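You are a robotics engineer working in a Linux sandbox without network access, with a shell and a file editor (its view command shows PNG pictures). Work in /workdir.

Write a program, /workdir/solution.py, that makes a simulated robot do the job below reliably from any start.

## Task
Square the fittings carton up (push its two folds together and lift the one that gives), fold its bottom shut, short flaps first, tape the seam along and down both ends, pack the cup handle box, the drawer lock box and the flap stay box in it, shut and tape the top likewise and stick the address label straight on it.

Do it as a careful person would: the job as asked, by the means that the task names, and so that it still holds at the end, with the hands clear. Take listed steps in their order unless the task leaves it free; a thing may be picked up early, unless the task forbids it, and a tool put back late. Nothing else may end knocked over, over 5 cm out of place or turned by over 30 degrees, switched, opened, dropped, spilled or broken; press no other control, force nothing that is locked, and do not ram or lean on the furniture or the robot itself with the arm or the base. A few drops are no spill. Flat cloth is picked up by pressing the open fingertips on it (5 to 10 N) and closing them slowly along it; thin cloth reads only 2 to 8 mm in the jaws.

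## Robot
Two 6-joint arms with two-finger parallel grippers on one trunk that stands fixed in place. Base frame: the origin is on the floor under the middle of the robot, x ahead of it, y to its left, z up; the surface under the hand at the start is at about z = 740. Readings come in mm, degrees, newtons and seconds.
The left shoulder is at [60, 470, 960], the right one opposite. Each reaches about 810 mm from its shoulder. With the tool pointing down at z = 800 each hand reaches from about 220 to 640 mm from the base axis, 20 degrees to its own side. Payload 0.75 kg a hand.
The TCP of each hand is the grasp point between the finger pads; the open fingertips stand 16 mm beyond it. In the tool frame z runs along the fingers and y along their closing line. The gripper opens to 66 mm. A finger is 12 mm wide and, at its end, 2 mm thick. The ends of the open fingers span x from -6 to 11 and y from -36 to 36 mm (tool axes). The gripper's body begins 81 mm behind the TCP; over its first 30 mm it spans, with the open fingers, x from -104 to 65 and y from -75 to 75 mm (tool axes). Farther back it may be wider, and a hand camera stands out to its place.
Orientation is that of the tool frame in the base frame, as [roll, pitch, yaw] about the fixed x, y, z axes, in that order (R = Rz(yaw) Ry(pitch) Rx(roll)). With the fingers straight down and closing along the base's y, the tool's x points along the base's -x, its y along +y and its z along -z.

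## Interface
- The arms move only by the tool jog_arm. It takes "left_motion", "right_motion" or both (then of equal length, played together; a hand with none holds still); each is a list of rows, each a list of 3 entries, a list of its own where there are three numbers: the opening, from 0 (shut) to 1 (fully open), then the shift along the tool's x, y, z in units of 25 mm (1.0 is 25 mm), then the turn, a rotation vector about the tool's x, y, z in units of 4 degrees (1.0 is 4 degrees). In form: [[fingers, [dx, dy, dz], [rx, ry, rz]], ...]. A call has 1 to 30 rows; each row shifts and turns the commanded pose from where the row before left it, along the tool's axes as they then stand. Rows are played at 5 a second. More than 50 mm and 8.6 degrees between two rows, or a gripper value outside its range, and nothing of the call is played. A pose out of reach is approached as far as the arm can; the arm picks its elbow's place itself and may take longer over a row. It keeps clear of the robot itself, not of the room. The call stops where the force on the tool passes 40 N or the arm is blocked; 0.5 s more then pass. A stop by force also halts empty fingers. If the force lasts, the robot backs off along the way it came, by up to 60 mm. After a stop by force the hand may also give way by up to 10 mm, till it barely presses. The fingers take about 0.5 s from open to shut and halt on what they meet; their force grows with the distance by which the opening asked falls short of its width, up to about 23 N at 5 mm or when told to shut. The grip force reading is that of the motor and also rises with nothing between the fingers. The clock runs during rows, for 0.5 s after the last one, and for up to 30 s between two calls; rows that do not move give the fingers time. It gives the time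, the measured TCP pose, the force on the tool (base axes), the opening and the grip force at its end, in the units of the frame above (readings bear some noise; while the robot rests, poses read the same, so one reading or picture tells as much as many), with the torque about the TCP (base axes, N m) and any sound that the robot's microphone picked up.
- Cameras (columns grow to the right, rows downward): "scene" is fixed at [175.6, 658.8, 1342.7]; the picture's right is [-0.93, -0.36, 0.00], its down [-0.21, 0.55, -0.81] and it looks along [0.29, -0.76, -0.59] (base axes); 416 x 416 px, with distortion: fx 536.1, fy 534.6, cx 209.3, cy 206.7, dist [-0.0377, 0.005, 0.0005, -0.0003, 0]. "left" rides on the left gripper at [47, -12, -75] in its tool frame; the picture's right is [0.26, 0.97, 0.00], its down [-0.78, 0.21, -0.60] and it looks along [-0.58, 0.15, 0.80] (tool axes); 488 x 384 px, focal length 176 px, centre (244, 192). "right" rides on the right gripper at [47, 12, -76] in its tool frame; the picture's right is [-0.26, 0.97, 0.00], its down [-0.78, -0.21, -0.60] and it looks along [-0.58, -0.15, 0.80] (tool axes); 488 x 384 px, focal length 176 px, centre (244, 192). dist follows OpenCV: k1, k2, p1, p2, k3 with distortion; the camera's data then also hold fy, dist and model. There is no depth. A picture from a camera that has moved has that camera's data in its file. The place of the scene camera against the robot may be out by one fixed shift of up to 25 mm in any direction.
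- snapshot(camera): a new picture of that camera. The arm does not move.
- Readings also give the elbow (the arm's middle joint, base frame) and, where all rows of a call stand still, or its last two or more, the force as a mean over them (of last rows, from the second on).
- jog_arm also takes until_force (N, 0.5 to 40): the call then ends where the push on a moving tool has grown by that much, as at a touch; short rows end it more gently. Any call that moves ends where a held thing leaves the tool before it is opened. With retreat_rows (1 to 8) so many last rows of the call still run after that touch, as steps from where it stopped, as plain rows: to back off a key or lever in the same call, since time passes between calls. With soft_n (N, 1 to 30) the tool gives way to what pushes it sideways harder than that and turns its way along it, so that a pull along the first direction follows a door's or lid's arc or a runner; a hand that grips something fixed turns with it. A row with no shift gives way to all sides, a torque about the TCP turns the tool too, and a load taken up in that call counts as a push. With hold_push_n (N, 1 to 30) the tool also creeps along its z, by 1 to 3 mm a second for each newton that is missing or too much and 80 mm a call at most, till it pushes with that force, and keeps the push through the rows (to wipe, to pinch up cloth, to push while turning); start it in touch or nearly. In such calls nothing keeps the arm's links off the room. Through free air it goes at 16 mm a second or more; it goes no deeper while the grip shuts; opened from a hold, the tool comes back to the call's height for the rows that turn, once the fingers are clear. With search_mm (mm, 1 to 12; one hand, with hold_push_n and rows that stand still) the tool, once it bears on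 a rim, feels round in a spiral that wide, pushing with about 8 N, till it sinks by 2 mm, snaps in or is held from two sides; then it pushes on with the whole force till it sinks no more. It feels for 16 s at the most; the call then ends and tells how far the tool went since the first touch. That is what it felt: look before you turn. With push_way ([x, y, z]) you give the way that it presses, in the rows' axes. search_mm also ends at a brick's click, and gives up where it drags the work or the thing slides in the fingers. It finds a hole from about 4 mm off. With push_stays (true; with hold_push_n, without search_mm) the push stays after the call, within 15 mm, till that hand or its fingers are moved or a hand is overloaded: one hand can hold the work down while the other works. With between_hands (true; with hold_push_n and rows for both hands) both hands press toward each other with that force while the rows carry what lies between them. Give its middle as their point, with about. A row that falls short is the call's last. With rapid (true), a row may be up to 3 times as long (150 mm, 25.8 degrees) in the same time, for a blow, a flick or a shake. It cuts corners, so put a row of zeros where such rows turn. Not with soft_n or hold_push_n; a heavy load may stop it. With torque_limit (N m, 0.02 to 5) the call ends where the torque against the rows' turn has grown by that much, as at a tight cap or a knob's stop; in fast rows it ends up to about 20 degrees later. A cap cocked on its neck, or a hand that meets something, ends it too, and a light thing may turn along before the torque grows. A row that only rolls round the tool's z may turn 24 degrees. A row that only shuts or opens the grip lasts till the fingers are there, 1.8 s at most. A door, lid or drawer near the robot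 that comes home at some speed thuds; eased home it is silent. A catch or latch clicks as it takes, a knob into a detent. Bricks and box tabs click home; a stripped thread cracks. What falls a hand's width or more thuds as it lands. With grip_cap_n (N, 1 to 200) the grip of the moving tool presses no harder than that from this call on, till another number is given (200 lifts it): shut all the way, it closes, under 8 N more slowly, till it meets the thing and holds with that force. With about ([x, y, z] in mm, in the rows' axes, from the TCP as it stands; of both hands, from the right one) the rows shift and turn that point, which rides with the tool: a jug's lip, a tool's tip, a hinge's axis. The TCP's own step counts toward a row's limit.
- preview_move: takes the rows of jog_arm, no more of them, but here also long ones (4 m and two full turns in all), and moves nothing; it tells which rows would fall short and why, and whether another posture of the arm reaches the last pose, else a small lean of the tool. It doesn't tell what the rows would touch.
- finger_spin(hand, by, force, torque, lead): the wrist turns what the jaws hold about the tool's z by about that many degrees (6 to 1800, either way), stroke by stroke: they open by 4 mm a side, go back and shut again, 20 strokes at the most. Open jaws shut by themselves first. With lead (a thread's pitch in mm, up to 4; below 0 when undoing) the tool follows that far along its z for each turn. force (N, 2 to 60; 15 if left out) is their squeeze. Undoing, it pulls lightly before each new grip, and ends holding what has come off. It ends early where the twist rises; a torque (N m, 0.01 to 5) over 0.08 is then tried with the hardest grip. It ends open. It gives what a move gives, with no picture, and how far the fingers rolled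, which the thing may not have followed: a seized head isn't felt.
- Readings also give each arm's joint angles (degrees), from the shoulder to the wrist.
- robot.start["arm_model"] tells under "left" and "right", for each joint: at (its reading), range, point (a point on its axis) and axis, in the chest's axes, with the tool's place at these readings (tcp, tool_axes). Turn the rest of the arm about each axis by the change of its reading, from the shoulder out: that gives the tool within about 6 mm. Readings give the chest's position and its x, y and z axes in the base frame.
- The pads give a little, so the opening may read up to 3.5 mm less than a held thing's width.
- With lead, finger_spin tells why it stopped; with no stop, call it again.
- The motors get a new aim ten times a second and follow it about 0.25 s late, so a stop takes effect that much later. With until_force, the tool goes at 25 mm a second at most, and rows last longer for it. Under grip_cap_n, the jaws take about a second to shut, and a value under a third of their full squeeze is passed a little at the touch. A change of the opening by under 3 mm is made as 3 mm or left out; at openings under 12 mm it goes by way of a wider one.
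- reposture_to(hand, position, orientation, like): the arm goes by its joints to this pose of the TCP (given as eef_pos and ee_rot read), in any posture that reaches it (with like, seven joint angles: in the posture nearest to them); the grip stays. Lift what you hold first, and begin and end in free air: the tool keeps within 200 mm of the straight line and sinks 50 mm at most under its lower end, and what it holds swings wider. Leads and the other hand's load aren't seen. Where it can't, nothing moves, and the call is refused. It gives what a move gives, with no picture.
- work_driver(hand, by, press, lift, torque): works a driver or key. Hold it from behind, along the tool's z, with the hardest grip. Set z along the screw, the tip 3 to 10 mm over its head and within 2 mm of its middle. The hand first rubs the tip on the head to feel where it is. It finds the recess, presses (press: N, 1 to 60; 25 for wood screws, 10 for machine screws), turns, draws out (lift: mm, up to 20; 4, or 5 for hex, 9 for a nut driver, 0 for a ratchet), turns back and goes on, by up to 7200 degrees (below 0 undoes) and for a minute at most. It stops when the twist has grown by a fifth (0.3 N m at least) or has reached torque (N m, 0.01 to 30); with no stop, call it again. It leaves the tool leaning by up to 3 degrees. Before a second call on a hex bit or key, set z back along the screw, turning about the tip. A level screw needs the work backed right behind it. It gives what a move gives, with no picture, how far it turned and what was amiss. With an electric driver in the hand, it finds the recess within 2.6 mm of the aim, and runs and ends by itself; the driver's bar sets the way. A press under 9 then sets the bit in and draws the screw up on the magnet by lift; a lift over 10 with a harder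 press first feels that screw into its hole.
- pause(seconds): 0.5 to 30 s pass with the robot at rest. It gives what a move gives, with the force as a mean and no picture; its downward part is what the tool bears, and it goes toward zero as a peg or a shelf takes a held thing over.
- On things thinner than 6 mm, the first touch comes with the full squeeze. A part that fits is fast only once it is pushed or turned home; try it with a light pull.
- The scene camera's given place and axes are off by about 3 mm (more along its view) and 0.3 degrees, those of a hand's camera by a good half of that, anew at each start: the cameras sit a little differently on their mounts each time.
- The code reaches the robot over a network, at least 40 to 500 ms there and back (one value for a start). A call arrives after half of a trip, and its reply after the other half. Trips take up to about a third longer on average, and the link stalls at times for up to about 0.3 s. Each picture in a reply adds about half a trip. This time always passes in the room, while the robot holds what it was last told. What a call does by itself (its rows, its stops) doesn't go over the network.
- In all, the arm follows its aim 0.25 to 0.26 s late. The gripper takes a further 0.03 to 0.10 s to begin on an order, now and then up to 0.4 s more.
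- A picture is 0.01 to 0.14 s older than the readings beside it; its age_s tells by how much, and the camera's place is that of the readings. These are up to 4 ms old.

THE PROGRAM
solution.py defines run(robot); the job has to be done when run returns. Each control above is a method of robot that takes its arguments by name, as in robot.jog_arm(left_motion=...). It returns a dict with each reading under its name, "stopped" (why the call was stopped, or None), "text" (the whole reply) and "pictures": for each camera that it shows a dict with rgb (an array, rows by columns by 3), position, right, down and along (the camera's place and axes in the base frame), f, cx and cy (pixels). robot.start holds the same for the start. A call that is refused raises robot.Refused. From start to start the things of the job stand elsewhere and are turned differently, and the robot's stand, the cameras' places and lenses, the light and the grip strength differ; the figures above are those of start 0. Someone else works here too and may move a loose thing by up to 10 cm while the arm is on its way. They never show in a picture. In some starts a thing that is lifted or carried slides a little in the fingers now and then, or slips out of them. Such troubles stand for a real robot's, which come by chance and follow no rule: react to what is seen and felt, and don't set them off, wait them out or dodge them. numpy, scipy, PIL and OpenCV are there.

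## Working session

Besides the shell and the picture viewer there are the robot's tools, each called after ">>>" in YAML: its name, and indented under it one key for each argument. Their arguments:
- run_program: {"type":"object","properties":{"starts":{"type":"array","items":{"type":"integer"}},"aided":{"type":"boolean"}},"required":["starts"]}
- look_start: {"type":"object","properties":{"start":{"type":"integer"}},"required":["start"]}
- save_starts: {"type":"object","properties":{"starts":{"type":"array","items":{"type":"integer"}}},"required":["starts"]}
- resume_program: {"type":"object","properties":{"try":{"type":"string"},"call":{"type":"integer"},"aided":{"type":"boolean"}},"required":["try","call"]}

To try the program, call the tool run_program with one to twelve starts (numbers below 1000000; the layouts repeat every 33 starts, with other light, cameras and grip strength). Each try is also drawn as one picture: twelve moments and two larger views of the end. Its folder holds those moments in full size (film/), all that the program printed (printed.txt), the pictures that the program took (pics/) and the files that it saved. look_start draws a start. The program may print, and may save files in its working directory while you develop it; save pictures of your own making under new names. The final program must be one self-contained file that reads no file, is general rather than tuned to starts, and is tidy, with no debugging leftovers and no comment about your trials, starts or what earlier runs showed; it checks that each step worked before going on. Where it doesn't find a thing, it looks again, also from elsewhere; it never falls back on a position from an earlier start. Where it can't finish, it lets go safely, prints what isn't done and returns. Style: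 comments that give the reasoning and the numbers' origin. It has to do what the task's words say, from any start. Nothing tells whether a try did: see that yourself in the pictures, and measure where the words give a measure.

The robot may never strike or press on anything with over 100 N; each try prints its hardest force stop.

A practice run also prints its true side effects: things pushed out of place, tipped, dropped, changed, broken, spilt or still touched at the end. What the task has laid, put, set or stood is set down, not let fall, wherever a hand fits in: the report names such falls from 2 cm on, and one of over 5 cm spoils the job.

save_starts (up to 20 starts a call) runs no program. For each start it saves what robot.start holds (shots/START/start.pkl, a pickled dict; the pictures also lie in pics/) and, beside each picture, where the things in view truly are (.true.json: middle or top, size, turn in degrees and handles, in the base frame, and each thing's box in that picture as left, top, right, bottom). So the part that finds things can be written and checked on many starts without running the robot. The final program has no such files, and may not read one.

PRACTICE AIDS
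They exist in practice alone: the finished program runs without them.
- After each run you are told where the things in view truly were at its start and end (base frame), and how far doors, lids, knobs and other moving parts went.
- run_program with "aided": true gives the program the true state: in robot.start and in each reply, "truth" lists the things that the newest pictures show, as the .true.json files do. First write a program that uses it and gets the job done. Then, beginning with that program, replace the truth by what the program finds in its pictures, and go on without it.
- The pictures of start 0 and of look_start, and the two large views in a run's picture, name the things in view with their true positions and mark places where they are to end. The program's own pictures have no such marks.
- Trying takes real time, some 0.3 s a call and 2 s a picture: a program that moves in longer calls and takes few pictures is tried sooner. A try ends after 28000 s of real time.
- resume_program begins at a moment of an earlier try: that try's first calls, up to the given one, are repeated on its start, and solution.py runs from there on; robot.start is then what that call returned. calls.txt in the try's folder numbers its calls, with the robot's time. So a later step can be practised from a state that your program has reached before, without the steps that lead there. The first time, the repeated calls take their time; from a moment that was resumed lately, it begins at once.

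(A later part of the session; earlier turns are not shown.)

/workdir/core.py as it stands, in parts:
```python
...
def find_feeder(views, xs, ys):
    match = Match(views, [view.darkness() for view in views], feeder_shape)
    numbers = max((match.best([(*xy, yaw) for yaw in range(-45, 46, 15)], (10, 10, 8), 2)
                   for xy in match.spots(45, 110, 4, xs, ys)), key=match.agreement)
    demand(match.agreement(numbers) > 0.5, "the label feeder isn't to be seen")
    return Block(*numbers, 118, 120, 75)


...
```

```bash
cd /workdir && cat src/3_things.py
```

```text
# ---------------------------------------------------------------- the things and their shapes

CORNERS = np.array(list(product((-0.5, 0.5), repeat=3)))
RING = np.array([(cos(a), sin(a), z) for a in range(0, 360, 15) for z in (-0.5, 0.5)])
BOXES = {"red": (90, 45, 35), "blue": (85, 52, 40), "green": (100, 55, 42)}   # in the order of packing
BOX_NAMES = {"blue": "drawer lock box", "red": "flap stay box", "green": "cup handle box"}


def placed(parts, p, R):
    return [p + corners @ R.T for corners in parts]


class Block(NamedTuple):
    """A cuboid that stands on the table, its length along the yaw."""
    x: float
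    y: float
    yaw: float
    length: float
    width: float
    height: float

    def at(self, along=0.0, across=0.0, z=TABLE):
        return point(self, z) + heading(self.yaw) * along + heading(self.yaw + 90) * across

    def corners(self):
        return self.at(z=TABLE + self.height / 2) + CORNERS * self[3:] @ turn(Z, self.yaw).T

    def rim(self):
        """Points round its foot."""
        return np.array([self.at(a * self.length, b * self.width) for side in (-0.5, 0.5)
                         for share in np.linspace(-0.5, 0.5, 9) for a, b in ((side, share), (share, side))])

    def distance(self, points):
        beyond = np.abs((points - self.at(z=TABLE + self.height / 2)) @ turn(Z, self.yaw)) - np.divide(self[3:], 2)
        return float(np.linalg.norm(np.maximum(beyond, 0), axis=-1).min())


# Points on the outside of a hand, from the fingertips: a finger's wedge, with the jaws shut, and the rest.
FINGER = np.array([(x * (8 + 0.35 * back), 3 + 0.4 * back, -back) for back in range(0, 73, 8) for x in (-1, 0, 1)])
HAND = np.array([*product((-15, 14, 43), range(-75, 76, 25), (-97, -120)),     # the fingers' rail
                 *product([65], (-25, 25), [-97]),                             # the camera
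                 *product((-104, -70, -35), (-22, 22), (-116, -156)),          # the housing opposite it
                 *product((-30, 30), (-30, 30), (-140, -180, -220, -245))])    # the wrist


def hand(aims):
    return np.concatenate([aim.p + points @ aim.R.T for aim in aims
                           for finger in [FINGER + Y * aim.gap / 2] for points in (finger, finger * (1, -1, 1), HAND)])


# The carton's walls are 220 and 150 long and 101 high; the flaps are 76 deep and the board 3 thick.
LONG, SHORT, FLAP = 220.0, 150.0, 76.0
HINGE_LONG, HINGE_SHORT = 50.5, 47.0   # from the walls' middle
STRAIGHT, SHUT = (0, 0, 0), (90, 90, 90)


def carton_parts(shear, upper, lower):
    """Walls and flaps round the z axis, the long walls along x. Shear is the angle at the first fold:
    0 flat, 90 square. upper and lower tell how far the short flaps and each long one are folded."""
    slant = SHORT * heading(180 - shear)
    folds = np.array([X * LONG, X * LONG + slant, slant, 0 * X]) - (X * LONG + slant) / 2
    parts = [folds]   # what is seen through the tube takes on its colour, so it counts as closed
    for k in range(4):
        a, b = folds[k], folds[(k + 1) % 4]
        along = unit(b - a)
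        out, hinge = np.array([along[1], -along[0], 0]), HINGE_LONG if k % 2 else HINGE_SHORT
        middle, length = (a + b) / 2 + 1.5 * out, size(b - a)
        parts.append(middle + CORNERS @ [along * (length + 3), out * 3, Z * 2 * hinge])
        for up, angles in ((Z, upper), (-Z, lower)):
            angle = angles[(0, 1, 0, 2)[k]]
            way, face = up * cos(angle) - out * sin(angle), out * cos(angle) + up * sin(angle)
            parts.append(middle + up * hinge + way * FLAP / 2 + CORNERS @ [along * (length - 4), face * 3, way * FLAP])
    return parts


class Carton(NamedTuple):
    """The carton, with its long walls along the yaw. It stands with one end up, or it lies on a long
    wall: then `upper` is the end that points away from the robot when the yaw is 90."""
    x: float
    y: float
    yaw: float
    shear: float = 90.0
    short: float = 0.0        # how far the upper flaps are folded
    long_left: float = 0.0
    long_right: float = 0.0
    lying: float = 0.0
    lower_shut: float = 0.0

    @property
    def u(self):
        return heading(self.yaw)

    @property
    def n(self):
        return heading(self.yaw - 90)

    @property
    def middle(self):
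        """The middle of the walls."""
        if self.lying:
            return point(self, TABLE + 3.5 + SHORT / 2 * sin(self.shear))
        return point(self, TABLE + (52.5 if self.lower_shut else 126.0))

    @property
    def top(self):
        """The middle of the upper end, once that is shut."""
        return self.middle + Z * (HINGE_LONG + 3.5)

    def block(self):
        """What it takes up of the room, flaps and all."""
        corners = (np.concatenate(self.parts()) - point(self, TABLE)) @ turn(Z, self.yaw)
        return Block(*self[:3], *2 * np.abs(corners[:, :2]).max(0), corners[:, 2].max())

    def parts(self):
        R = np.column_stack([self.u, Z, self.n]) if self.lying else turn(Z, self.yaw)
        return placed(carton_parts(self.shear, self[4:7], SHUT if self.lower_shut else STRAIGHT), self.middle, R)

    def put(self, xy, yaw):
        return self._replace(x=xy[0], y=xy[1], yaw=yaw)

    def towards(self, goal, share):
        x, y, yaw = np.add(self[:3], np.subtract(goal[:3], self[:3]) * share)
        return self.put((x, y), yaw)


# The tape gun in its own axes: from the handle's middle, x to the head, y to the side of the roll.
GUN = [CORNERS * (124, 20, 30) + (5, 0, 0), RING * (52, 52, 48) + (133, 26.5, 0)]
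ROLLER = np.array([236.0, -32.5, 0])
LOOSE_END = np.array([(x, y, z) for x, y in ((170, 55), (244, -24), (236, -44)) for z in (-24, 24)])   # from the roll to the roller
SIDE_PLATE = np.array([(56, -17, -28), (56, 40, -28), (160, 42, -28), (240, -26, -28)])
# It lies flat with the roll on its left, but a fall may leave it on any other face of its hull. For each: the turn
# about the handle, the height of the handle's middle, its rise towards the head, and where the hand has room on it.
FLAT, ROLL_UP, FACE_DOWN, HEAD_UP, HANDLE_UP = range(5)
LIES = {FLAT: (0, 29, 0, 35), ROLL_UP: (90, 17, 7, 15), FACE_DOWN: (180, 21, 4, 35), HEAD_UP: (270, 32, 21, 10), HANDLE_UP: (270, 172, -50, 10)}


class Gun(NamedTuple):
    """The tape gun on the table."""
    x: float
    y: float
    yaw: float
    lie: int = FLAT

    def pose(self):
        turned, height, rise, _ = LIES[self.lie]
        return point(self, TABLE + height), turn(Z, self.yaw) @ turn(Y, -rise) @ turn(X, turned)

    def shape(self):
        """The red and brown parts that show, and the steel that hides some of them."""
        parts, covers = {FLAT: (GUN, []), FACE_DOWN: (GUN, [SIDE_PLATE])}.get(self.lie, (GUN + [LOOSE_END], []))
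        return placed(parts, *self.pose()), placed(covers, *self.pose())

    def blocks(self):
        p, R = self.pose()
        return [Block(*(p + R @ middle)[:2], self.yaw, *sides) for middle, sides in (((3, 0, 0), (130, 20, 45)), ((160, 18, 0), (180, 130, 58)))]


def feeder_shape(numbers):
    """The dark feeder, 118 by 120 and 73 high, hidden in part by the label that sticks out at its front."""
    feeder = Block(*numbers, 116, 118, 73)
    return [feeder.corners()], [feeder.at(-26, 0, 815.5) + CORNERS * (114, 76, 0) @ turn(Z, feeder.yaw).T]


# ---------------------------------------------------------------- finding them

def find_table(views):
    """The table's near edge (x) and left edge (y): beyond them it is dark or coloured.
    What lies in the robot's shadow or out of sight isn't counted on."""
    grid, votes = level_grid((130, 560), (-450, 600), TABLE), -0.1
    for view in views:
        pale = np.where(view.saturation > 0.22, -1, np.clip((view.light - 0.52) / 0.1, -1, 1))
        votes += view.sample(np.where(view.evidence("card", *BOXES) > 0, 0.1, pale), grid)
    votes = np.clip(votes, -1, 1)
    near = np.cumsum(votes[:140].sum(0)).argmin()
    left = np.cumsum(votes[:, near:].sum(1)).argmax()
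    return grid[left, near, :2]


def find_feeder(views, xs, ys):
    match = Match(views, [view.darkness() for view in views], feeder_shape)
    numbers = max((match.best([(*xy, yaw) for yaw in range(-45, 46, 15)], (10, 10, 8), 2)
                   for xy in match.spots(45, 110, 4, xs, ys)), key=match.agreement)
    demand(match.agreement(numbers) > 0.5, "the label feeder isn't to be seen")
    return Block(*numbers, 118, 120, 75)


def find_box(views, colour, behind, near=None, floor=TABLE):
    """A box on any of its faces, hidden in part by the things that it may be behind; close to `near`, if that is given."""
    length, width, height = BOXES[colour]
    match = Match(views, [view.evidence(colour, filled=True, behind=behind) for view in views],
                  lambda box: ([Block(*box).corners() + Z * (floor - TABLE)],))
    if near:
        found = [match.refine(near, (6, 6, 6, 0, 0, 0))]
    else:
        faces = ((length, width, height), (length, height, width), (width, height, length))
        found = [match.best([(*xy, yaw, *face) for yaw in range(0, 180, 30)], (8, 8, 15, 0, 0, 0), 2)
                 for xy in match.spots(floor - TABLE + 20, 60, ys=(-450, 520)) for face in faces]
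    # Seen aslant, a box on its side has nearly the outline of a flat one, which is by far the likelier.
    box = max(found, key=lambda box: match.score(box) * (1.06 if box[5] == height else 1))
    demand(match.agreement(box) > 0.5, f"the {BOX_NAMES[colour]} isn't to be seen")
    return Block(*box)


def find_gun(views, carton, near=None):
    """To some cameras card is as deep in colour as tape, so the carton's part of each picture is left out."""
    match = Match(views, [view.evidence("red", "tape", behind=carton.parts()) for view in views], lambda gun: Gun(*gun).shape())
    gun = match.refine(near, (6, 6, 3, 0)) if near else None
    if not near or match.agreement(gun) < 0.88:   # the handle or the roll shows most: the rest is swung round it
        found = [match.best([(*(xy - Gun(0, 0, yaw, lie).shape()[0][part].mean(0)[:2]), yaw, lie) for part in (0, 1)
                             for xy in match.spots(Gun(0, 0, 0, lie).shape()[0][part][:, 2].mean() - TABLE, 70) for yaw in range(0, 360, 8)],
                            (12, 12, 5, 0), 4) for lie in LIES]
        gun = max(found, key=match.score)
    demand(match.agreement(gun) > 0.8, "the tape gun isn't to be seen")
    return Gun(gun[0], gun[1], wrap(gun[2]), gun[3])


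def find_grasp(views, tips, axes, grasp, behind):
    """Where the fingertips are on the gun that they hold: it may have slid between them, and turned. The hand's
    own camera sees it large but end on; the other hand's sees it from the side, which counts for far more."""
    def slipped(numbers):
        return grasp[0] + (numbers[0], 0, numbers[1]), turn(Y, numbers[2]) @ grasp[1]

    def shape(numbers):
        p, R = slipped(numbers)
        return (placed(GUN, tips - axes @ R.T @ p, axes @ R.T),)

    match = Match(views, [view.evidence("red", "tape", behind=hiding) for view, hiding in zip(views, ((), behind))], shape, (0.05, 1))
    numbers = match.best([(along, 0, by) for along in range(-90, 11, 10) for by in (-15, 0, 15)], (5, 4, 4))
    demand(match.agreement(numbers) > 0.8, "the tape gun isn't to be seen in the jaws")
    return slipped(numbers)


def find_carton(views, *expected, behind=()):
    """The carton in one of the expected states, near its expected place or else anywhere."""
    match = Match(views, [view.evidence("card", behind=behind) for view in views], lambda carton: (Carton(*carton).parts(),))

    def spread(carton):   # only long flaps that have been creased and aren't taped can stand at any angle
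        loose = 8 * (10 < carton.long_left < 80)
        return 8, 8, 4, 0 if carton.lower_shut or carton.long_left > 80 else 4, 0, loose, loose, 0, 0

    # From its ends, a lying tube that leans one way looks much like one that leans the other.
    expected += tuple(carton._replace(shear=60) for carton in expected if carton.lying and carton.shear > 70 and not carton.lower_shut)
    found = [match.refine(carton, spread(carton)) for carton in expected]
    if max(map(match.agreement, found)) < 0.9:
        found += [match.best([carton.put(xy, carton.yaw + by) for xy in match.spots(40, 200, 2) for by in range(-90, 90, 20)],
                             np.multiply(spread(carton), 2)) for carton in expected]
    carton = Carton(*max(found, key=match.score))
    # Loose flaps don't stay as low as 65 degrees, and one that seems to stand edge on to both cameras isn't there.
    shut = carton._replace(long_left=90, long_right=90)
    if max(carton.long_left, carton.long_right) > 65 and match.score(shut) > match.score(carton) - 500:
        carton = Carton(*match.refine(shut, spread(shut)))
    demand(match.agreement(carton) > 0.8, "the carton isn't to be seen as it should be")
    return carton


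def find_flat_carton(views):
    """The flat carton, its yaw towards the fold that has the short wall on top. The outline is the same
    either way round; the slots between the flaps, 150 from that fold, tell which."""
    carton = find_carton(views, Carton(400, -250, 90, shear=3, lying=1))

    def slots(side):
        grid = np.array([[point(carton, 751) + carton.u * side * along + carton.n * across for along in range(25, 46)]
                         for across in (*range(-120, -60, 4), *range(60, 120, 4))])
        lights = [view.sample(view.light, grid) for view in views]
        return np.mean([1 - row.min() / np.median(row) for light in lights for row in light if row.min() > 0])

    return carton if slots(1) > slots(-1) else carton._replace(yaw=carton.yaw + 180)


def tape_seen(views, carton):
    """The taped shares of the seam and of the upper 30 mm of both end walls. Tape is redder than
    the card beside it, by 6 to 20 percent, or else it shines."""
    def share(line, views):
        grid = line + np.array([-8, 8, -45, 45])[:, None, None] * carton.n
        looks = [(view.sample((rgb[..., 0] + 4) / (rgb[..., 1] + 4), grid), view.sample(view.light, grid))
                 for view in views for rgb in [cv2.blur(view.rgb.astype(np.float32), (3, 3))]]
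        return np.any([(red[:2] > 1.04 * red[2:].max(0)) & (red[2:].max(0) > 0.9) | (light[:2] > 1.15 * light[2:].max(0)) & (red[2:].min(0) > 0.9)
                       for red, light in looks], 0).all(0).mean()

    legs = [share(carton.top + 113 * side * carton.u - np.outer(range(10, 31, 2), Z),
                  [view for view in views if (view.p - carton.top) @ carton.u * side > 113]) for side in (-1, 1)]
    return share(carton.top + np.outer(range(-100, 101, 4), carton.u), views), *legs


def label_on_feeder(view, feeder):
    """Whether the feeder's top is white in the middle and dark at the sides."""
    middle, sides = (view.sample(view.light, np.array([[feeder.at(along, across, 814) for across in rows] for along in range(-50, 20, 5)]))
                     for rows in (range(-25, 26, 5), (-50, 50)))
    return np.mean(middle > 0.6) > 0.5 and np.mean(sides < 0.5) > 0.6


def label_skew(views, carton):
    """The angle between the carton and the label, 114 by 76: the patch on its top that isn't card."""
    def patch(along, across, skew, sides=(114, 76, 0)):
        return [carton.top + along * carton.u + across * carton.n + CORNERS * sides @ turn(Z, carton.yaw + skew).T]

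    match = Match(views, [-view.evidence("card") * view.outline(patch(0, 0, 0, (LONG, SHORT, 0))) for view in views],
                  lambda numbers: (patch(*numbers),))
    numbers = match.best([(0, across, skew) for across in (0, 35) for skew in (-20, 0, 20)], (8, 8, 5))
    demand(match.agreement(numbers) > 0.7, "the label isn't on the carton")
    return numbers[2]


def still_there(views, carton, behind, alarms=0):
    """From close by and half hidden it may seem to be a centimetre off, so each alarm in a row is harder to raise."""
    match = Match(views, [view.evidence("card", behind=behind) for view in views], lambda carton: (Carton(*carton).parts(),))
    seen = match.refine(carton, (6, 6, 3, 0, 0, 0, 0, 0, 0), 1)
    return match.agreement(seen) > 0.85 - 0.08 * alarms and size((seen - carton)[:3] * (1, 1, 2)) < 12 + 8 * alarms
```

```bash
cd /workdir && cat tmp/s170.py; cat off.py; ls runs | tail -14
```

```text
import sys; sys.path.insert(0,'/workdir/tmp')
from off import *
job,V=views('107_start170',443); job.carton=find_carton([V[n] for n in sorted(V) if n>443][:2],*job.guesses)
c=job.carton; print(np.round(c,1), job.near_edge, np.round(job.feeder,0), [np.round(a.offset,1) for a in job.arms])
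def why(script):
    if not script: return None
    return {a.name:(round(min(t.distance(hand(route(script,a))) for t in job.obstacles('carton')),0), round(job.plate.distance(hand(route(script,a))),0), round(max([a.follow(q,route(script,a)[1:]) for q in a.solve(*route(script,a)[0][:2])],default=-99),1)) for a in job.arms if route(script,a)}
job.cramped=False
print('roll here',why(job.rolling(c)), job.suits(c))
g=job.place_for([job.rolling,lambda t: job.sliding(t,t)],(320,-165),90); print('goal',np.round(g,1))
for yaw in (104,97,90,82):
  print(yaw)
  for y in (-100,-135,-165,-200,-230):
    print(y,' '.join(('R' if job.suits(k:=c.put((x,y),yaw),job.rolling) else '.')+('s' if job.sliding(k,k) else '.') for x in range(290,400,12)))
107_start173
107_start174
107_start175
108_start174
109_start170
109_start174
109_start175
109_start176
109_start177
109_start178
109_start179
109_start180
109_start181
109_start182
```

```bash
cd /workdir && cat src/2_sight.py | sed -n 95,209p; cat fresh.py; cat sm.sh tl.sh
```

```text
    """Lines of sight to the marks in a picture, and their looks. The picture is first redrawn for a
    camera that points down, tipped ahead by `tilt`, so that a surface looks alike from everywhere."""
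    side, f = 720, 200
    to_ray = view.R.T @ frame(X * sin(tilt) - Z * cos(tilt), -Y) @ [[1, 0, -side / 2], [0, 1, -side / 2], [0, 0, f]]
    rays = np.dstack([*np.meshgrid(range(side), range(side)), np.ones((side, side))]) @ to_ray.T
    source = (rays[..., :2] / np.maximum(rays[..., 2:], 1) * view.f + view.centre).astype(np.float32)
    grey = cv2.createCLAHE(2.0, (4, 3)).apply(cv2.cvtColor(view.rgb, cv2.COLOR_RGB2GRAY))
    grey = cv2.remap(grey, source, None, cv2.INTER_CUBIC, borderMode=cv2.BORDER_REPLICATE)
    hidden = cv2.remap(view.clear.astype(np.uint8), source, None, cv2.INTER_NEAREST) == 0
    sift = cv2.SIFT_create(2500, contrastThreshold=0.012, enable_precise_upscale=True)
    upright = {spot.pt: cv2.KeyPoint(*spot.pt, spot.size, 0, 0, spot.octave) for spot in sift.detect(grey, 1 - grown(hidden, 4))}
    spots, looks = sift.compute(grey, list(upright.values()))
    rays = np.array([(*spot.pt, 1) for spot in spots]) @ to_ray.T
    return rays / np.linalg.norm(rays, axis=1, keepdims=True), np.sqrt(looks / looks.sum(1, keepdims=True))


def calibrate(arms, views):
    """Finds each joint's zero and each camera's seat: with the right ones, all lines of sight to the
    same mark meet in a point. Gives the number of marks that both cameras have seen."""
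    rays, owner, links = [], [], []
    for tilt in (0, 55):   # square on to the table, and to the leaflet
        found = []
        for number, view in enumerate(views):
            sights, looks = landmarks(view, tilt)
            found.append((len(rays), looks))
            rays += list(sights)
            owner += [number] * len(sights)
        for (first, a), (second, b) in combinations(found, 2):
            unlike = np.sqrt(np.maximum(2 - 2 * a @ b.T, 0))
            best, two = unlike.argmin(1), np.partition(unlike, 1, axis=1)
            sure = np.flatnonzero((two[:, 0] < 0.8 * two[:, 1]) & (unlike.argmin(0)[best] == np.arange(len(a))))
            links += zip(first + sure, second + best[sure])
    rays, owner, links = np.array(rays), np.array(owner), np.array(links)
    # What to expect: degrees for the six joints, then mm and degrees for the camera's seat.
    spread = np.array([[1, 0.3, 0.3, 2.2, 2, 3], [1.3, 1.3, 1.8, 0.18, 0.18, 0.18]])

    def misses(x, sights, mark):
        """By how many pixels each line of sight misses its mark."""
        errors = dict(zip(arms, x.reshape(2, 2, 6) * spread))
        p, R = (np.array(part)[owner[sights]] for part in zip(*(view.seat(*errors[view.arm]) for view in views)))
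        way, gather = np.einsum("nij,nj->ni", R, rays[sights]), csr_matrix((np.ones(len(mark)), (mark, np.arange(len(mark)))))
        across, far = np.eye(3) - way[:, :, None] * way[:, None], np.ones(len(mark))
        for _ in range(2):   # the second time, the nearer cameras count for more
            weighted = across / far[:, None, None] ** 2
            A = (gather @ weighted.reshape(-1, 9)).reshape(-1, 3, 3) + 1e-14 * np.eye(3)
            places = np.linalg.solve(A, (gather @ np.einsum("nij,nj->ni", weighted, p))[..., None])[mark, :, 0]
            far = np.maximum(np.sum((places - p) * way, 1), 30)
        return np.cross(way, places - p) * (views[0].f / far[:, None]), far

    def settle(x, sights, mark, scales):
        for scale in scales:   # wrong matches count less and less
            miss, far = misses(x, sights, mark)
            J = np.column_stack([(misses(x + step, sights, mark)[0] - miss).ravel() / 0.01 for step in 0.01 * np.eye(24)])
            badness = np.bincount(mark, np.sum(miss ** 2, 1) + 1e4 * ((far < 60) | (far > 1500))) / np.bincount(mark)
            weight = np.repeat((1.5 * scale * (1 + badness[mark] / scale ** 2)) ** -2, 3)
            x = x - np.linalg.solve(J.T @ (J * weight[:, None]) + np.eye(24), J.T @ (weight * miss.ravel()) + x)
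        return x, badness < 0.6

    # Pairs first. Joined up over many pictures, the good ones also tell how far off each mark is.
    x, good = settle(np.zeros(24), links.ravel(), np.repeat(np.arange(len(links)), 2), (8, 8, 4, 4, 2, 1, 1, 0.5))
    sights = np.unique(links[good])
    groups = connected_components(csr_matrix((np.ones(good.sum()), links[good].T), (len(rays),) * 2))[1]
    mark = np.unique(groups[sights], return_inverse=True)[1]
    x, good = settle(x, sights, mark, (3, 2, 1, 1, 0.6, 0.6, 0.6))
    for arm, (offset, mount) in zip(arms, x.reshape(2, 2, 6) * spread):
        arm.offset, arm.mount = offset, mount
    for view in views:
        view.p, view.R = view.seat(view.arm.offset, view.arm.mount)
    sides = np.bincount(mark, [views[number].arm.side for number in owner[sights]])
    return int(np.sum(good & (np.abs(sides) < np.bincount(mark))))


class Match:
    """Lays the outline of a model, shape(numbers) -> (parts, covers), over the evidence in some views."""

    def __init__(self, views, layers, shape, weights=None):
        self.views, self.layers, self.shape, self.weights = views, layers, shape, weights or [1] * len(views)

    def score(self, numbers):
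        model = self.shape(numbers)
        return sum(weight * float(np.vdot(layer, view.outline(*model))) for view, layer, weight in zip(self.views, self.layers, self.weights))

    def refine(self, guess, spread, rounds=2):
        """Climbs from the guess. Numbers with no spread stay; those that the views leave open keep near the guess."""
        guess, free = np.array(guess, float), np.diag(spread)[np.nonzero(spread)]
        x = np.zeros(len(free))
        for reach in (1, 0.4, 0.2)[:rounds]:
            x = minimize(lambda x: x @ x - self.score(guess + x @ free), x, method="Nelder-Mead",
                         options=dict(initial_simplex=x + reach * np.vstack([0 * x, np.eye(len(x))]), xatol=0.03, fatol=3)).x
        return guess + x @ free

    def best(self, guesses, spread, tries=3):
        """Refines the most promising of the guesses and gives the best outcome."""
        rough = [self.refine(guess, spread, 1) for guess in sorted(guesses, key=self.score)[-tries:]]
        return self.refine(max(rough, key=self.score), np.divide(spread, 2))

    def agreement(self, numbers):
        """From 0 to 1: the pixels that agree, against those that disagree within or close round the outline."""
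        agree, disagree = 0, 150
        for view, layer in zip(self.views, self.layers):
            inside = view.outline(*self.shape(numbers))
            rim = grown(inside, 6) - inside
            agree += np.sum(layer * inside > 0.5)
            disagree += np.sum(layer * inside < -0.5) + np.sum(layer * rim > 0.5)
        return agree / (agree + disagree)

    def spots(self, height, width, count=3, xs=(150, 800), ys=(-850, 520)):
        """The places on the table where most of the views show the thing's colour."""
        grid = level_grid(xs, ys, TABLE + height)
        votes = sum(view.sample(np.maximum(layer, -0.5), grid) for view, layer in zip(self.views, self.layers))
        votes, found = cv2.GaussianBlur(np.maximum(votes, 0), (0, 0), width / 20), []
        for _ in range(count):
            found.append(grid.reshape(-1, 3)[votes.argmax(), :2])
            votes[np.linalg.norm(grid[..., :2] - found[-1], axis=-1) < width] = -1
        return found
import sys; sys.path.insert(0,'/workdir')
import dev
def run(robot): dev.run(robot,maxh=8)
#!/bin/bash
# sm.sh run... : one-line step history + hitches
for r in "$@"; do for d in $(ls -d /workdir/runs/${r}*); do echo "$(basename $d): $(grep '^== \(CP\|STEP\|HITCH\|stopped\)\|Traceback\|Error' $d/log.txt | sed -E "s/== CP ([0-9]+).*/\1/; s/== STEP /:/; s/== HITCH Hitch\((.*)\)/ !!\1 /; s/fold_//; s/_flaps//" | cut -c1-120 | tr '\n' ' ' | sed 's/ :/:/g')"; done; done
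#!/bin/bash
# tl.sh run cp [skip] [count]: log from a checkpoint on, terse
d=$(ls -d /workdir/runs/${1}* | sort | tail -1); n=$(grep -n "== CP $2 " $d/log.txt | head -1 | cut -d: -f1)
tail -n +$((n+${3:-0})) $d/log.txt | sed 's/  */ /g; s/\[ /[/g; s/\. / /g; s/\.\]/]/g; s/ o66//g; s/ t[0-9]* / /' | sed -E "s/ (back|front|left|right)B=(90|89)//g; s/ (left|right)W=[0-9]+//g" | awk '/^ heard/{sub(/^ heard /,""); gsub(/, /,""); h=" <"$0">"; next} {print substr($0,1,'${W:-120}') h; h=""}' | head -${4:-40}
```

```bash
cd /workdir && cat tmp/off.py; cat dev.py; ls runs/109_start170/my | tail -30 | tr '\n' ' '; ./sm.sh 109_start170 | cut -c1-900
```

```text
"""offline helpers"""
import sys; sys.path.insert(0,'/workdir')
import dev, core, numpy as np, cv2, time, pickle, glob, json
from core import *
class Stub:
    def __init__(s,start): s.start=start
def replay(run,upto=10**9):
    """body, list of (n,view,truth)"""
    L=dev.load(run); b=Body(Stub(L[0][3])); out=[]; T={}
    for n,name,k,r in L:
        if n>upto: break
        for t in r.get('truth') or []: T[t['name']]=t
        if 'left_eef_pos' in r: b.reply=r
        for cam,pic in (r.get('pictures') or {}).items():
            if cam!='scene':
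                a=b.left if cam=='left' else b.right
                v=View(pic,a,b); v.n=n; v.truth=dict(T); v.fresh={t['name']:t for t in r.get('truth') or []}; out.append(v)
    return b,out
def mont(ims,name,cols=4,sc=1):
    ims=[cv2.resize(a,None,fx=sc,fy=sc,interpolation=cv2.INTER_AREA if sc<1 else cv2.INTER_CUBIC) for a in ims]
    ims=[np.dstack([a]*3) if a.ndim==2 else a for a in ims]
    H=max(a.shape[0] for a in ims); W=max(a.shape[1] for a in ims); M=np.zeros(((len(ims)+cols-1)//cols*H,cols*W,3),np.uint8)
    for i,a in enumerate(ims): M[i//cols*H:i//cols*H+a.shape[0],i%cols*W:i%cols*W+a.shape[1]]=a
    cv2.imwrite('/workdir/tmp/'+name+'.png',M[:,:,::-1])
def views(run,cp=None,cprun=None):
    """views of a run by call number, with the calibration of a checkpoint"""
    fs=sorted(glob.glob(f'/workdir/runs/{cprun or run}*/cp/{cp or "*"}.pkl')); job=pickle.load(open(fs[0],'rb')); b=job.body; out={}; T={}
    for n,name,k,r in dev.load(run):
        for t in r.get('truth') or []: T[t['name']]=t
        if 'left_eef_pos' in r: b.reply=r
        if name=='snapshot':
            cam=k['camera']
            if cam!='scene':
                v=View(r['pictures'][cam],b.left if cam=='left' else b.right,b); v.truth=dict(T); out[n]=v
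    return job,out
def over(v,parts,covers=(),col=(0,255,0),a=None):
    a=v.rgb.copy() if a is None else a; cv2.drawContours(a,cv2.findContours(v.outline(parts,covers),cv2.RETR_LIST,cv2.CHAIN_APPROX_NONE)[0],-1,col,1); return a
def lay(l): return ((np.clip(l,-1,1)+1)*127).astype(np.uint8)
"""development harness around core.py: logs calls, pictures, truth; checkpoints for resume"""
import sys,os,pickle,glob,traceback,time
sys.path.insert(0,'/workdir')
import numpy as np, cv2, core
np.set_printoptions(precision=1,suppress=True,linewidth=160)
LOG=None; TAP=None
def say(*a):
    global LOG
    if LOG is None: LOG=open('log.txt','w',buffering=1)
    print(*a,file=LOG)
class Tap:
    def __init__(s,robot,n=0):
        global TAP; TAP=s
        s.robot=robot; s.start=robot.start; s.Refused=robot.Refused; s.n=n; s.truth={}; s.fresh={}; s.out=open('calls.pkl','wb'); s.note('start',{},s.start); s.body=None
        os.makedirs('my',exist_ok=True)
    def note(s,name,k,r):
        s.fresh={t['name']:t for t in r.get('truth') or []}; s.truth.update(s.fresh)
        pickle.dump((s.n,name,k,r),s.out); s.out.flush()
    def __getattr__(s,name):
        def f(**k):
            try: r=getattr(s.robot,name)(**k)
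            except s.Refused as e: say('   REFUSED',name,e); raise
            s.n+=1; s.note(name,k,r)
            if name=='snapshot': cv2.imwrite(f"my/{s.n:03d}_{k['camera']}.png",r['pictures'][k['camera']]['rgb'][:,:,::-1])
            if r.get('stopped'): say('   STOP',r['stopped'][:110])
            for key in r:
                if 'out of reach' in key or key=='heard': say('  ',key[:24],r[key])
            return r
        return f
def line(b,arms,tag=''):
    r=b.reply
    say(f"#{TAP.n} {tag}t{r['clock']:.0f}",' | '.join(f"{a.name[0]} {a.aim.p.round().astype(int)} e{b.lag(a).round().astype(int)} F{np.round(r.get(a.name+'_mean force',r[a.name+'_wrist_force'])).astype(int)} o{b.gap(a):.0f}" for a in arms))
_move=core.Body.move
def move(s,plan,*a,**k):
    try: return _move(s,plan,*a,**k)
    finally: line(s,list(plan))
core.Body.move=move
def load(run):
    d=run if os.path.isdir(run) else glob.glob(f'/workdir/runs/{run}*')[0]; f=open(d+'/calls.pkl','rb'); L=[]
    while True:
        try: L.append(pickle.load(f))
        except EOFError: return L

# ---- job harness
def tstate():
    o=[]
    if not TAP: return ""
    for n,t in sorted(TAP.fresh.items()):
        if 'now' in t: o.append(n.replace('fittings carton ','').replace(' flap','').replace(' bottom','B').replace(' top','T').replace(' wall','W')+'=%g'%round(t['now']))
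    t=TAP.fresh.get('fittings carton inside')
    return (f"in{np.round(t['top']).astype(int)} {t['yaw']:.0f} " if t else '')+' '.join(x for x in o if not x.endswith(('=0','=-0')))
def logged(name,extra=None):
    f=getattr(core,name)
    def g(*a,**k):
        try: r=f(*a,**k)
        except core.Hitch as e: say('  ',name,'FAILED',e,AGREE[-1:]); overlay(name); raise
        say('  ',name,np.round(np.array(r,float),1),extra(a,r) if extra else ''); overlay(name); return r
    setattr(core,name,g)
def tr(n):
    t=TAP and TAP.truth.get(n); return f"true {t['handles'][0] if 'handles' in t else t['centre']} {t['yaw']} {t.get('tilt')}" if t else ''
AGREE=[]
_ag=core.Match.agreement
LASTM=[]
def ag(s,n): r=_ag(s,n); AGREE.append(r); LASTM[:]=[s,n]; return r
def overlay(name):
    if not LASTM or not TAP: return
    m,n=LASTM; ims=[]
    for v,l in list(zip(m.views,m.layers))[:4]:
        a=v.rgb[:,:,::-1].copy(); cv2.drawContours(a,cv2.findContours(v.outline(*m.shape(n)),cv2.RETR_LIST,cv2.CHAIN_APPROX_NONE)[0],-1,(0,255,0),1)
        ims.append(np.vstack([a[::1],cv2.cvtColor(((l+1)*127).astype(np.uint8),cv2.COLOR_GRAY2BGR)]))
    cv2.imwrite(f'my/ov_{TAP.n:03d}_{name}.jpg',np.hstack(ims)); LASTM.clear()
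core.Match.agreement=ag
REF=[]
_rf=core.Match.refine
def rf(s,g,*a,**k): r=_rf(s,g,*a,**k); REF.append((r-np.array(g,float))[:3].round(1)); return r
core.Match.refine=rf
last=lambda:'agree %.2f '%AGREE[-1]
logged('find_carton',lambda a,r:last()+tstate()); logged('find_box',lambda a,r:last()+a[1]+' '+tr(core.BOX_NAMES[a[1]])); logged('find_gun',lambda a,r:last()+tr('red tape gun'))
logged('find_feeder',lambda a,r:last()+tr('label feeder')); logged('find_table'); logged('calibrate'); logged('still_there',lambda a,r:last()+str(REF[-1]))
_fg=core.find_grasp
def fg(*a):
    try: r=_fg(*a)
    except core.Hitch: say('   find_grasp FAILED',AGREE[-1:]); overlay('grasp'); raise
    R=a[2]@r[1].T; say('   find_grasp',r[0].round(1),core.rotation_vector(r[1]@core.Taper.usual_grasp[1].T).round(1),last(),'handle',(a[1]-R@r[0]).round(),tr('red tape gun')); overlay('grasp'); return r
core.find_grasp=fg
for n in ('label_skew','label_on_feeder','tape_seen'):
    if hasattr(core,n): logged(n,lambda a,r,n=n:(last() if AGREE else '')+tr('address label' if 'label' in n else 'red tape gun'))
def checkpoint(job,tag):
    b=job.body; r=b.robot; b.robot=None; reply=b.reply; b.reply={k:v for k,v in reply.items() if k!='pictures'}; views=job.__dict__.pop('views',None)
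    os.makedirs('cp',exist_ok=True); pickle.dump(job,open(f'cp/{TAP.n}.pkl','wb')); b.robot=r; job.views=views
    say(f'== CP {TAP.n} {tag} t{reply["clock"]:.0f}')
_next=core.Job.next_step; SEEN=[]
def next_step(s):
    checkpoint(s,''); r=_next(s); say('== STEP',r and r.__name__)
    SEEN.append(r and r.__name__)
    if r and (r.__name__ in STOP or TAP.n>LIMIT or SEEN[-20:]==[r.__name__]*20): raise SystemExit
    return r
next_step.__name__='next_step'; core.Job.next_step=next_step
_wd=core.Hands.withdraw; HITCHES=[]
def withdraw(s):
    say('== HITCH',repr(sys.exc_info()[1])); HITCHES.append(1)
    if len(HITCHES)>MAXH: raise SystemExit
    _wd(s)
core.Hands.withdraw=withdraw
STOP=(); LIMIT=10**6; MAXH=3
def run(robot,resume=None,stop=(),maxh=3,limit=10**6,then=None):
    global STOP,MAXH,LIMIT; STOP,MAXH,LIMIT=stop,maxh,limit
    try:
        if resume:
            job=pickle.load(open(glob.glob(f'/workdir/runs/{resume[0]}*/cp/{resume[1]}.pkl')[0],'rb')); job.body.robot=Tap(robot,resume[1]); job.rise=job.body.rise
            job.gun,job.gun_home=(g._replace(lie=0) if g and g[3]==1 else g for g in (job.gun,job.gun_home))
            then(job) if then else job.finish()
        else: core.run(Tap(robot))
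    except SystemExit: say('== stopped')
    except Exception: say(traceback.format_exc()[-600:])
ov_677_find_carton.jpg ov_681_still_there.jpg ov_690_find_carton.jpg ov_694_still_there.jpg ov_702_find_carton.jpg ov_706_still_there.jpg ov_719_find_carton.jpg ov_724_find_gun.jpg ov_728_find_gun.jpg ov_736_find_gun.jpg ov_751_grasp.jpg ov_751_still_there.jpg ov_782_grasp.jpg ov_792_find_carton.jpg ov_797_find_feeder.jpg ov_812_still_there.jpg ov_832_find_carton.jpg ov_832_label_skew.jpg ov_843_find_carton.jpg ov_848_find_feeder.jpg ov_857_find_carton.jpg ov_862_find_feeder.jpg ov_871_find_carton.jpg ov_876_find_feeder.jpg ov_885_find_carton.jpg ov_890_find_feeder.jpg ov_899_find_carton.jpg ov_904_find_feeder.jpg ov_913_find_carton.jpg ov_918_find_feeder.jpg 109_start170: 134:square 150:square 164:square 177:square 201:square 217:square 230:square 258:roll  !!"row 2 (row 2: the arm would meet the robot's body; short by 7.0 mm and 0.0 degrees)"  285:roll 302:roll 319:short  !!'the carton has been moved'  336:short 348:short 361:long 373:long 390:tape 447:tape 506:roll 519:roll 534:roll 546:roll 558:pack 573:pack 600:pack 606:pack 636:pack 642:pack 671:pack 677:short 687:long 699:long 716:tape 787:label  !!"the label isn't on the carton"  840:label  !!"the label feeder isn't to be seen"  854:label  !!"the label feeder isn't to be seen"  868:label  !!"the label feeder isn't to be seen"  882:label  !!"the label feeder isn't to be seen"  896:label  !!"the label feeder isn't to be seen"  910:label  !!"the label feeder isn't to be seen"  == stopped 
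```

```bash
cd /workdir && grep -n "find_carton\|STEP\|find_feeder\|find_table" runs/109_start170/log.txt | sed -n 1,24p | cut -c1-200; grep "find_feeder" runs/109_start1*/log.txt | cut -c1-170
```

```text
8:   find_table [200. 360.] 
9:   find_feeder [471.1  13.5  -5.4 118.  120.   75. ] agree 0.83 true [476.0, 20.0, 777.0] -95.0 0
10:   find_carton [ 395.2 -273.2   88.5    1.2    0.     0.     0.     1.     0. ] agree 0.99 in[ 360 -193  818] -90 backW=178 leftW=2
131:   find_carton [ 394.8 -274.7   88.7    1.9    0.     0.     0.     1.     0. ] agree 1.00 in[ 360 -193  818] -90 backW=178 leftW=2
132:== STEP square
148:   find_carton [ 315.4 -255.7   83.7    1.9    0.     0.     0.     1.     0. ] agree 1.00 in[ 288 -170  818] -95 backW=178 leftW=2
149:== STEP square
162:   find_carton [ 302.9 -249.1   86.3    2.     0.     0.     0.     1.     0. ] agree 1.00 in[ 271 -167  818] -93 backW=178 leftW=2
163:== STEP square
175:   find_carton [ 300.9 -250.1   87.5    1.9    0.     0.     0.     1.     0. ] agree 1.00 in[ 268 -168  818] -92 backW=178 leftW=2
176:== STEP square
198:   find_carton [ 300.6 -239.3   87.6    1.8    0.     0.     0.     1.     0. ] agree 0.99 in[ 268 -157  818] -91 backW=178 leftW=2
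199:== STEP square
214:   find_carton [ 301.4 -244.3   89.1    2.     0.     0.     0.     1.     0. ] agree 1.00 in[ 266 -163  818] -90 backW=178 leftW=2
215:== STEP square
227:   find_carton [ 298.  -245.7   88.7    2.1    0.     0.     0.     1.     0. ] agree 1.00 in[ 264 -165  818] -90 backW=178 leftW=2
228:== STEP square
254:   find_carton [ 302.5 -244.7   88.2   80.8    0.     0.     0.     1.     0. ] agree 0.99 in[ 269 -229  818] -91 backW=99 frontT=1 leftW=81 rightW=81
255:== STEP roll
276:   find_carton [ 303.4 -246.1   88.2   81.5    0.     0.     0.     1.     0. ] agree 0.99 in[ 269 -229  818] -91 backW=99 frontT=1 leftW=81
277:== STEP roll
291:   find_carton [ 315.  -192.8   89.9   81.     0.     0.     0.     1.     0. ] agree 0.98 in[ 280 -177  818] -90 backW=99 leftW=81 rightW=81
292:== STEP roll
304:   find_carton [ 315.8 -141.3   91.7   92.4    0.     0.     0.     0.     0. ] agree 0.97 in[ 325 -136  911] -87 backW=93 leftW=87 rightW=87
runs/109_start170/log.txt:   find_feeder [471.1  13.5  -5.4 118.  120.   75. ] agree 0.83 true [476.0, 20.0, 777.0] -95.0 0
runs/109_start170/log.txt:   find_feeder [482.7  21.2 -44.4 118.  120.   75. ] agree 0.54 true [476.0, 19.0, 777.0] -95.0 0
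runs/109_start170/log.txt:   find_feeder FAILED the label feeder isn't to be seen [np.float64(0.39825581395348836)]
runs/109_start170/log.txt:   find_feeder FAILED the label feeder isn't to be seen [np.float64(0.4460463084316295)]
runs/109_start170/log.txt:   find_feeder FAILED the label feeder isn't to be seen [np.float64(0.39164733178654293)]
runs/109_start170/log.txt:   find_feeder FAILED the label feeder isn't to be seen [np.float64(0.3761421319796954)]
runs/109_start170/log.txt:   find_feeder FAILED the label feeder isn't to be seen [np.float64(0.3926650366748166)]
runs/109_start170/log.txt:   find_feeder FAILED the label feeder isn't to be seen [np.float64(0.35942327497425336)]
runs/109_start174/log.txt:   find_feeder [599.7 129.7  14.3 118.  120.   75. ] agree 0.83 true [594.0, 127.0, 777.0] -75.0 0
runs/109_start174/log.txt:   find_feeder [599.1 129.6  14.4 118.  120.   75. ] agree 0.68 true [594.0, 127.0, 777.0] -75.0 0
runs/109_start175/log.txt:   find_feeder [660.1 296.4  33.5 118.  120.   75. ] agree 0.80 true [654.0, 299.0, 777.0] -55.0 0
runs/109_start176/log.txt:   find_feeder [574.2 200.3   3.7 118.  120.   75. ] agree 0.85 true [569.0, 201.0, 777.0] -86.0 0
runs/109_start176/log.txt:   find_feeder [574.5 200.7   3.7 118.  120.   75. ] agree 0.82 true [569.0, 201.0, 777.0] -86.0 0
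runs/109_start177/log.txt:   find_feeder [666.   74.1 -25.  118.  120.   75. ] agree 0.80 true [661.0, 81.0, 777.0] -114.0 0
runs/109_start177/log.txt:   find_feeder [664.   75.4 -24.5 118.  120.   75. ] agree 0.71 true [661.0, 81.0, 777.0] -114.0 0
runs/109_start178/log.txt:   find_feeder [634.9 186.2  -0.  118.  120.   75. ] agree 0.73 true [631.0, 190.0, 777.0] -90.0 0
runs/109_start178/log.txt:   find_feeder [635.  186.6  -0.8 118.  120.   75. ] agree 0.76 true [631.0, 190.0, 777.0] -90.0 0
runs/109_start179/log.txt:   find_feeder [650.4  61.5  -7.4 118.  120.   75. ] agree 0.77 true [647.0, 57.0, 777.0] -98.0 0
runs/109_start179/log.txt:   find_feeder [645.5  61.6  -6.3 118.  120.   75. ] agree 0.74 true [647.0, 57.0, 777.0] -98.0 0
runs/109_start180/log.txt:   find_feeder [478.5  87.9  -8.5 118.  120.   75. ] agree 0.82 true [473.0, 94.0, 777.0] -98.0 0
runs/109_start181/log.txt:   find_feeder [625.5  84.5  13.2 118.  120.   75. ] agree 0.85 true [624.0, 91.0, 777.0] -76.0 0
runs/109_start181/log.txt:   find_feeder [625.8  84.7  14.2 118.  120.   75. ] agree 0.72 true [624.0, 91.0, 777.0] -76.0 0
runs/109_start182/log.txt:   find_feeder [491.9  84.4  12.6 118.  120.   75. ] agree 0.84 true [490.0, 79.0, 777.0] -77.0 0
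runs/109_start182/log.txt:   find_feeder [491.8  87.1  11.3 118.  120.   75. ] agree 0.82 true [489.0, 81.0, 777.0] -79.0 0
```

```bash
cd /workdir && python3 - <<'E'
import cv2,numpy as np
a=[cv2.imread(f'runs/109_start170/my/{n}') for n in ('ov_797_find_feeder.jpg','ov_848_find_feeder.jpg')]
import glob
a.append(cv2.imread(sorted(glob.glob('runs/109_start176/my/ov_*find_feeder.jpg'))[-1]))
cv2.imwrite('tmp/a.png',np.hstack([x[:384,:488] for x in a]))
E
```

```text
(no output)
```

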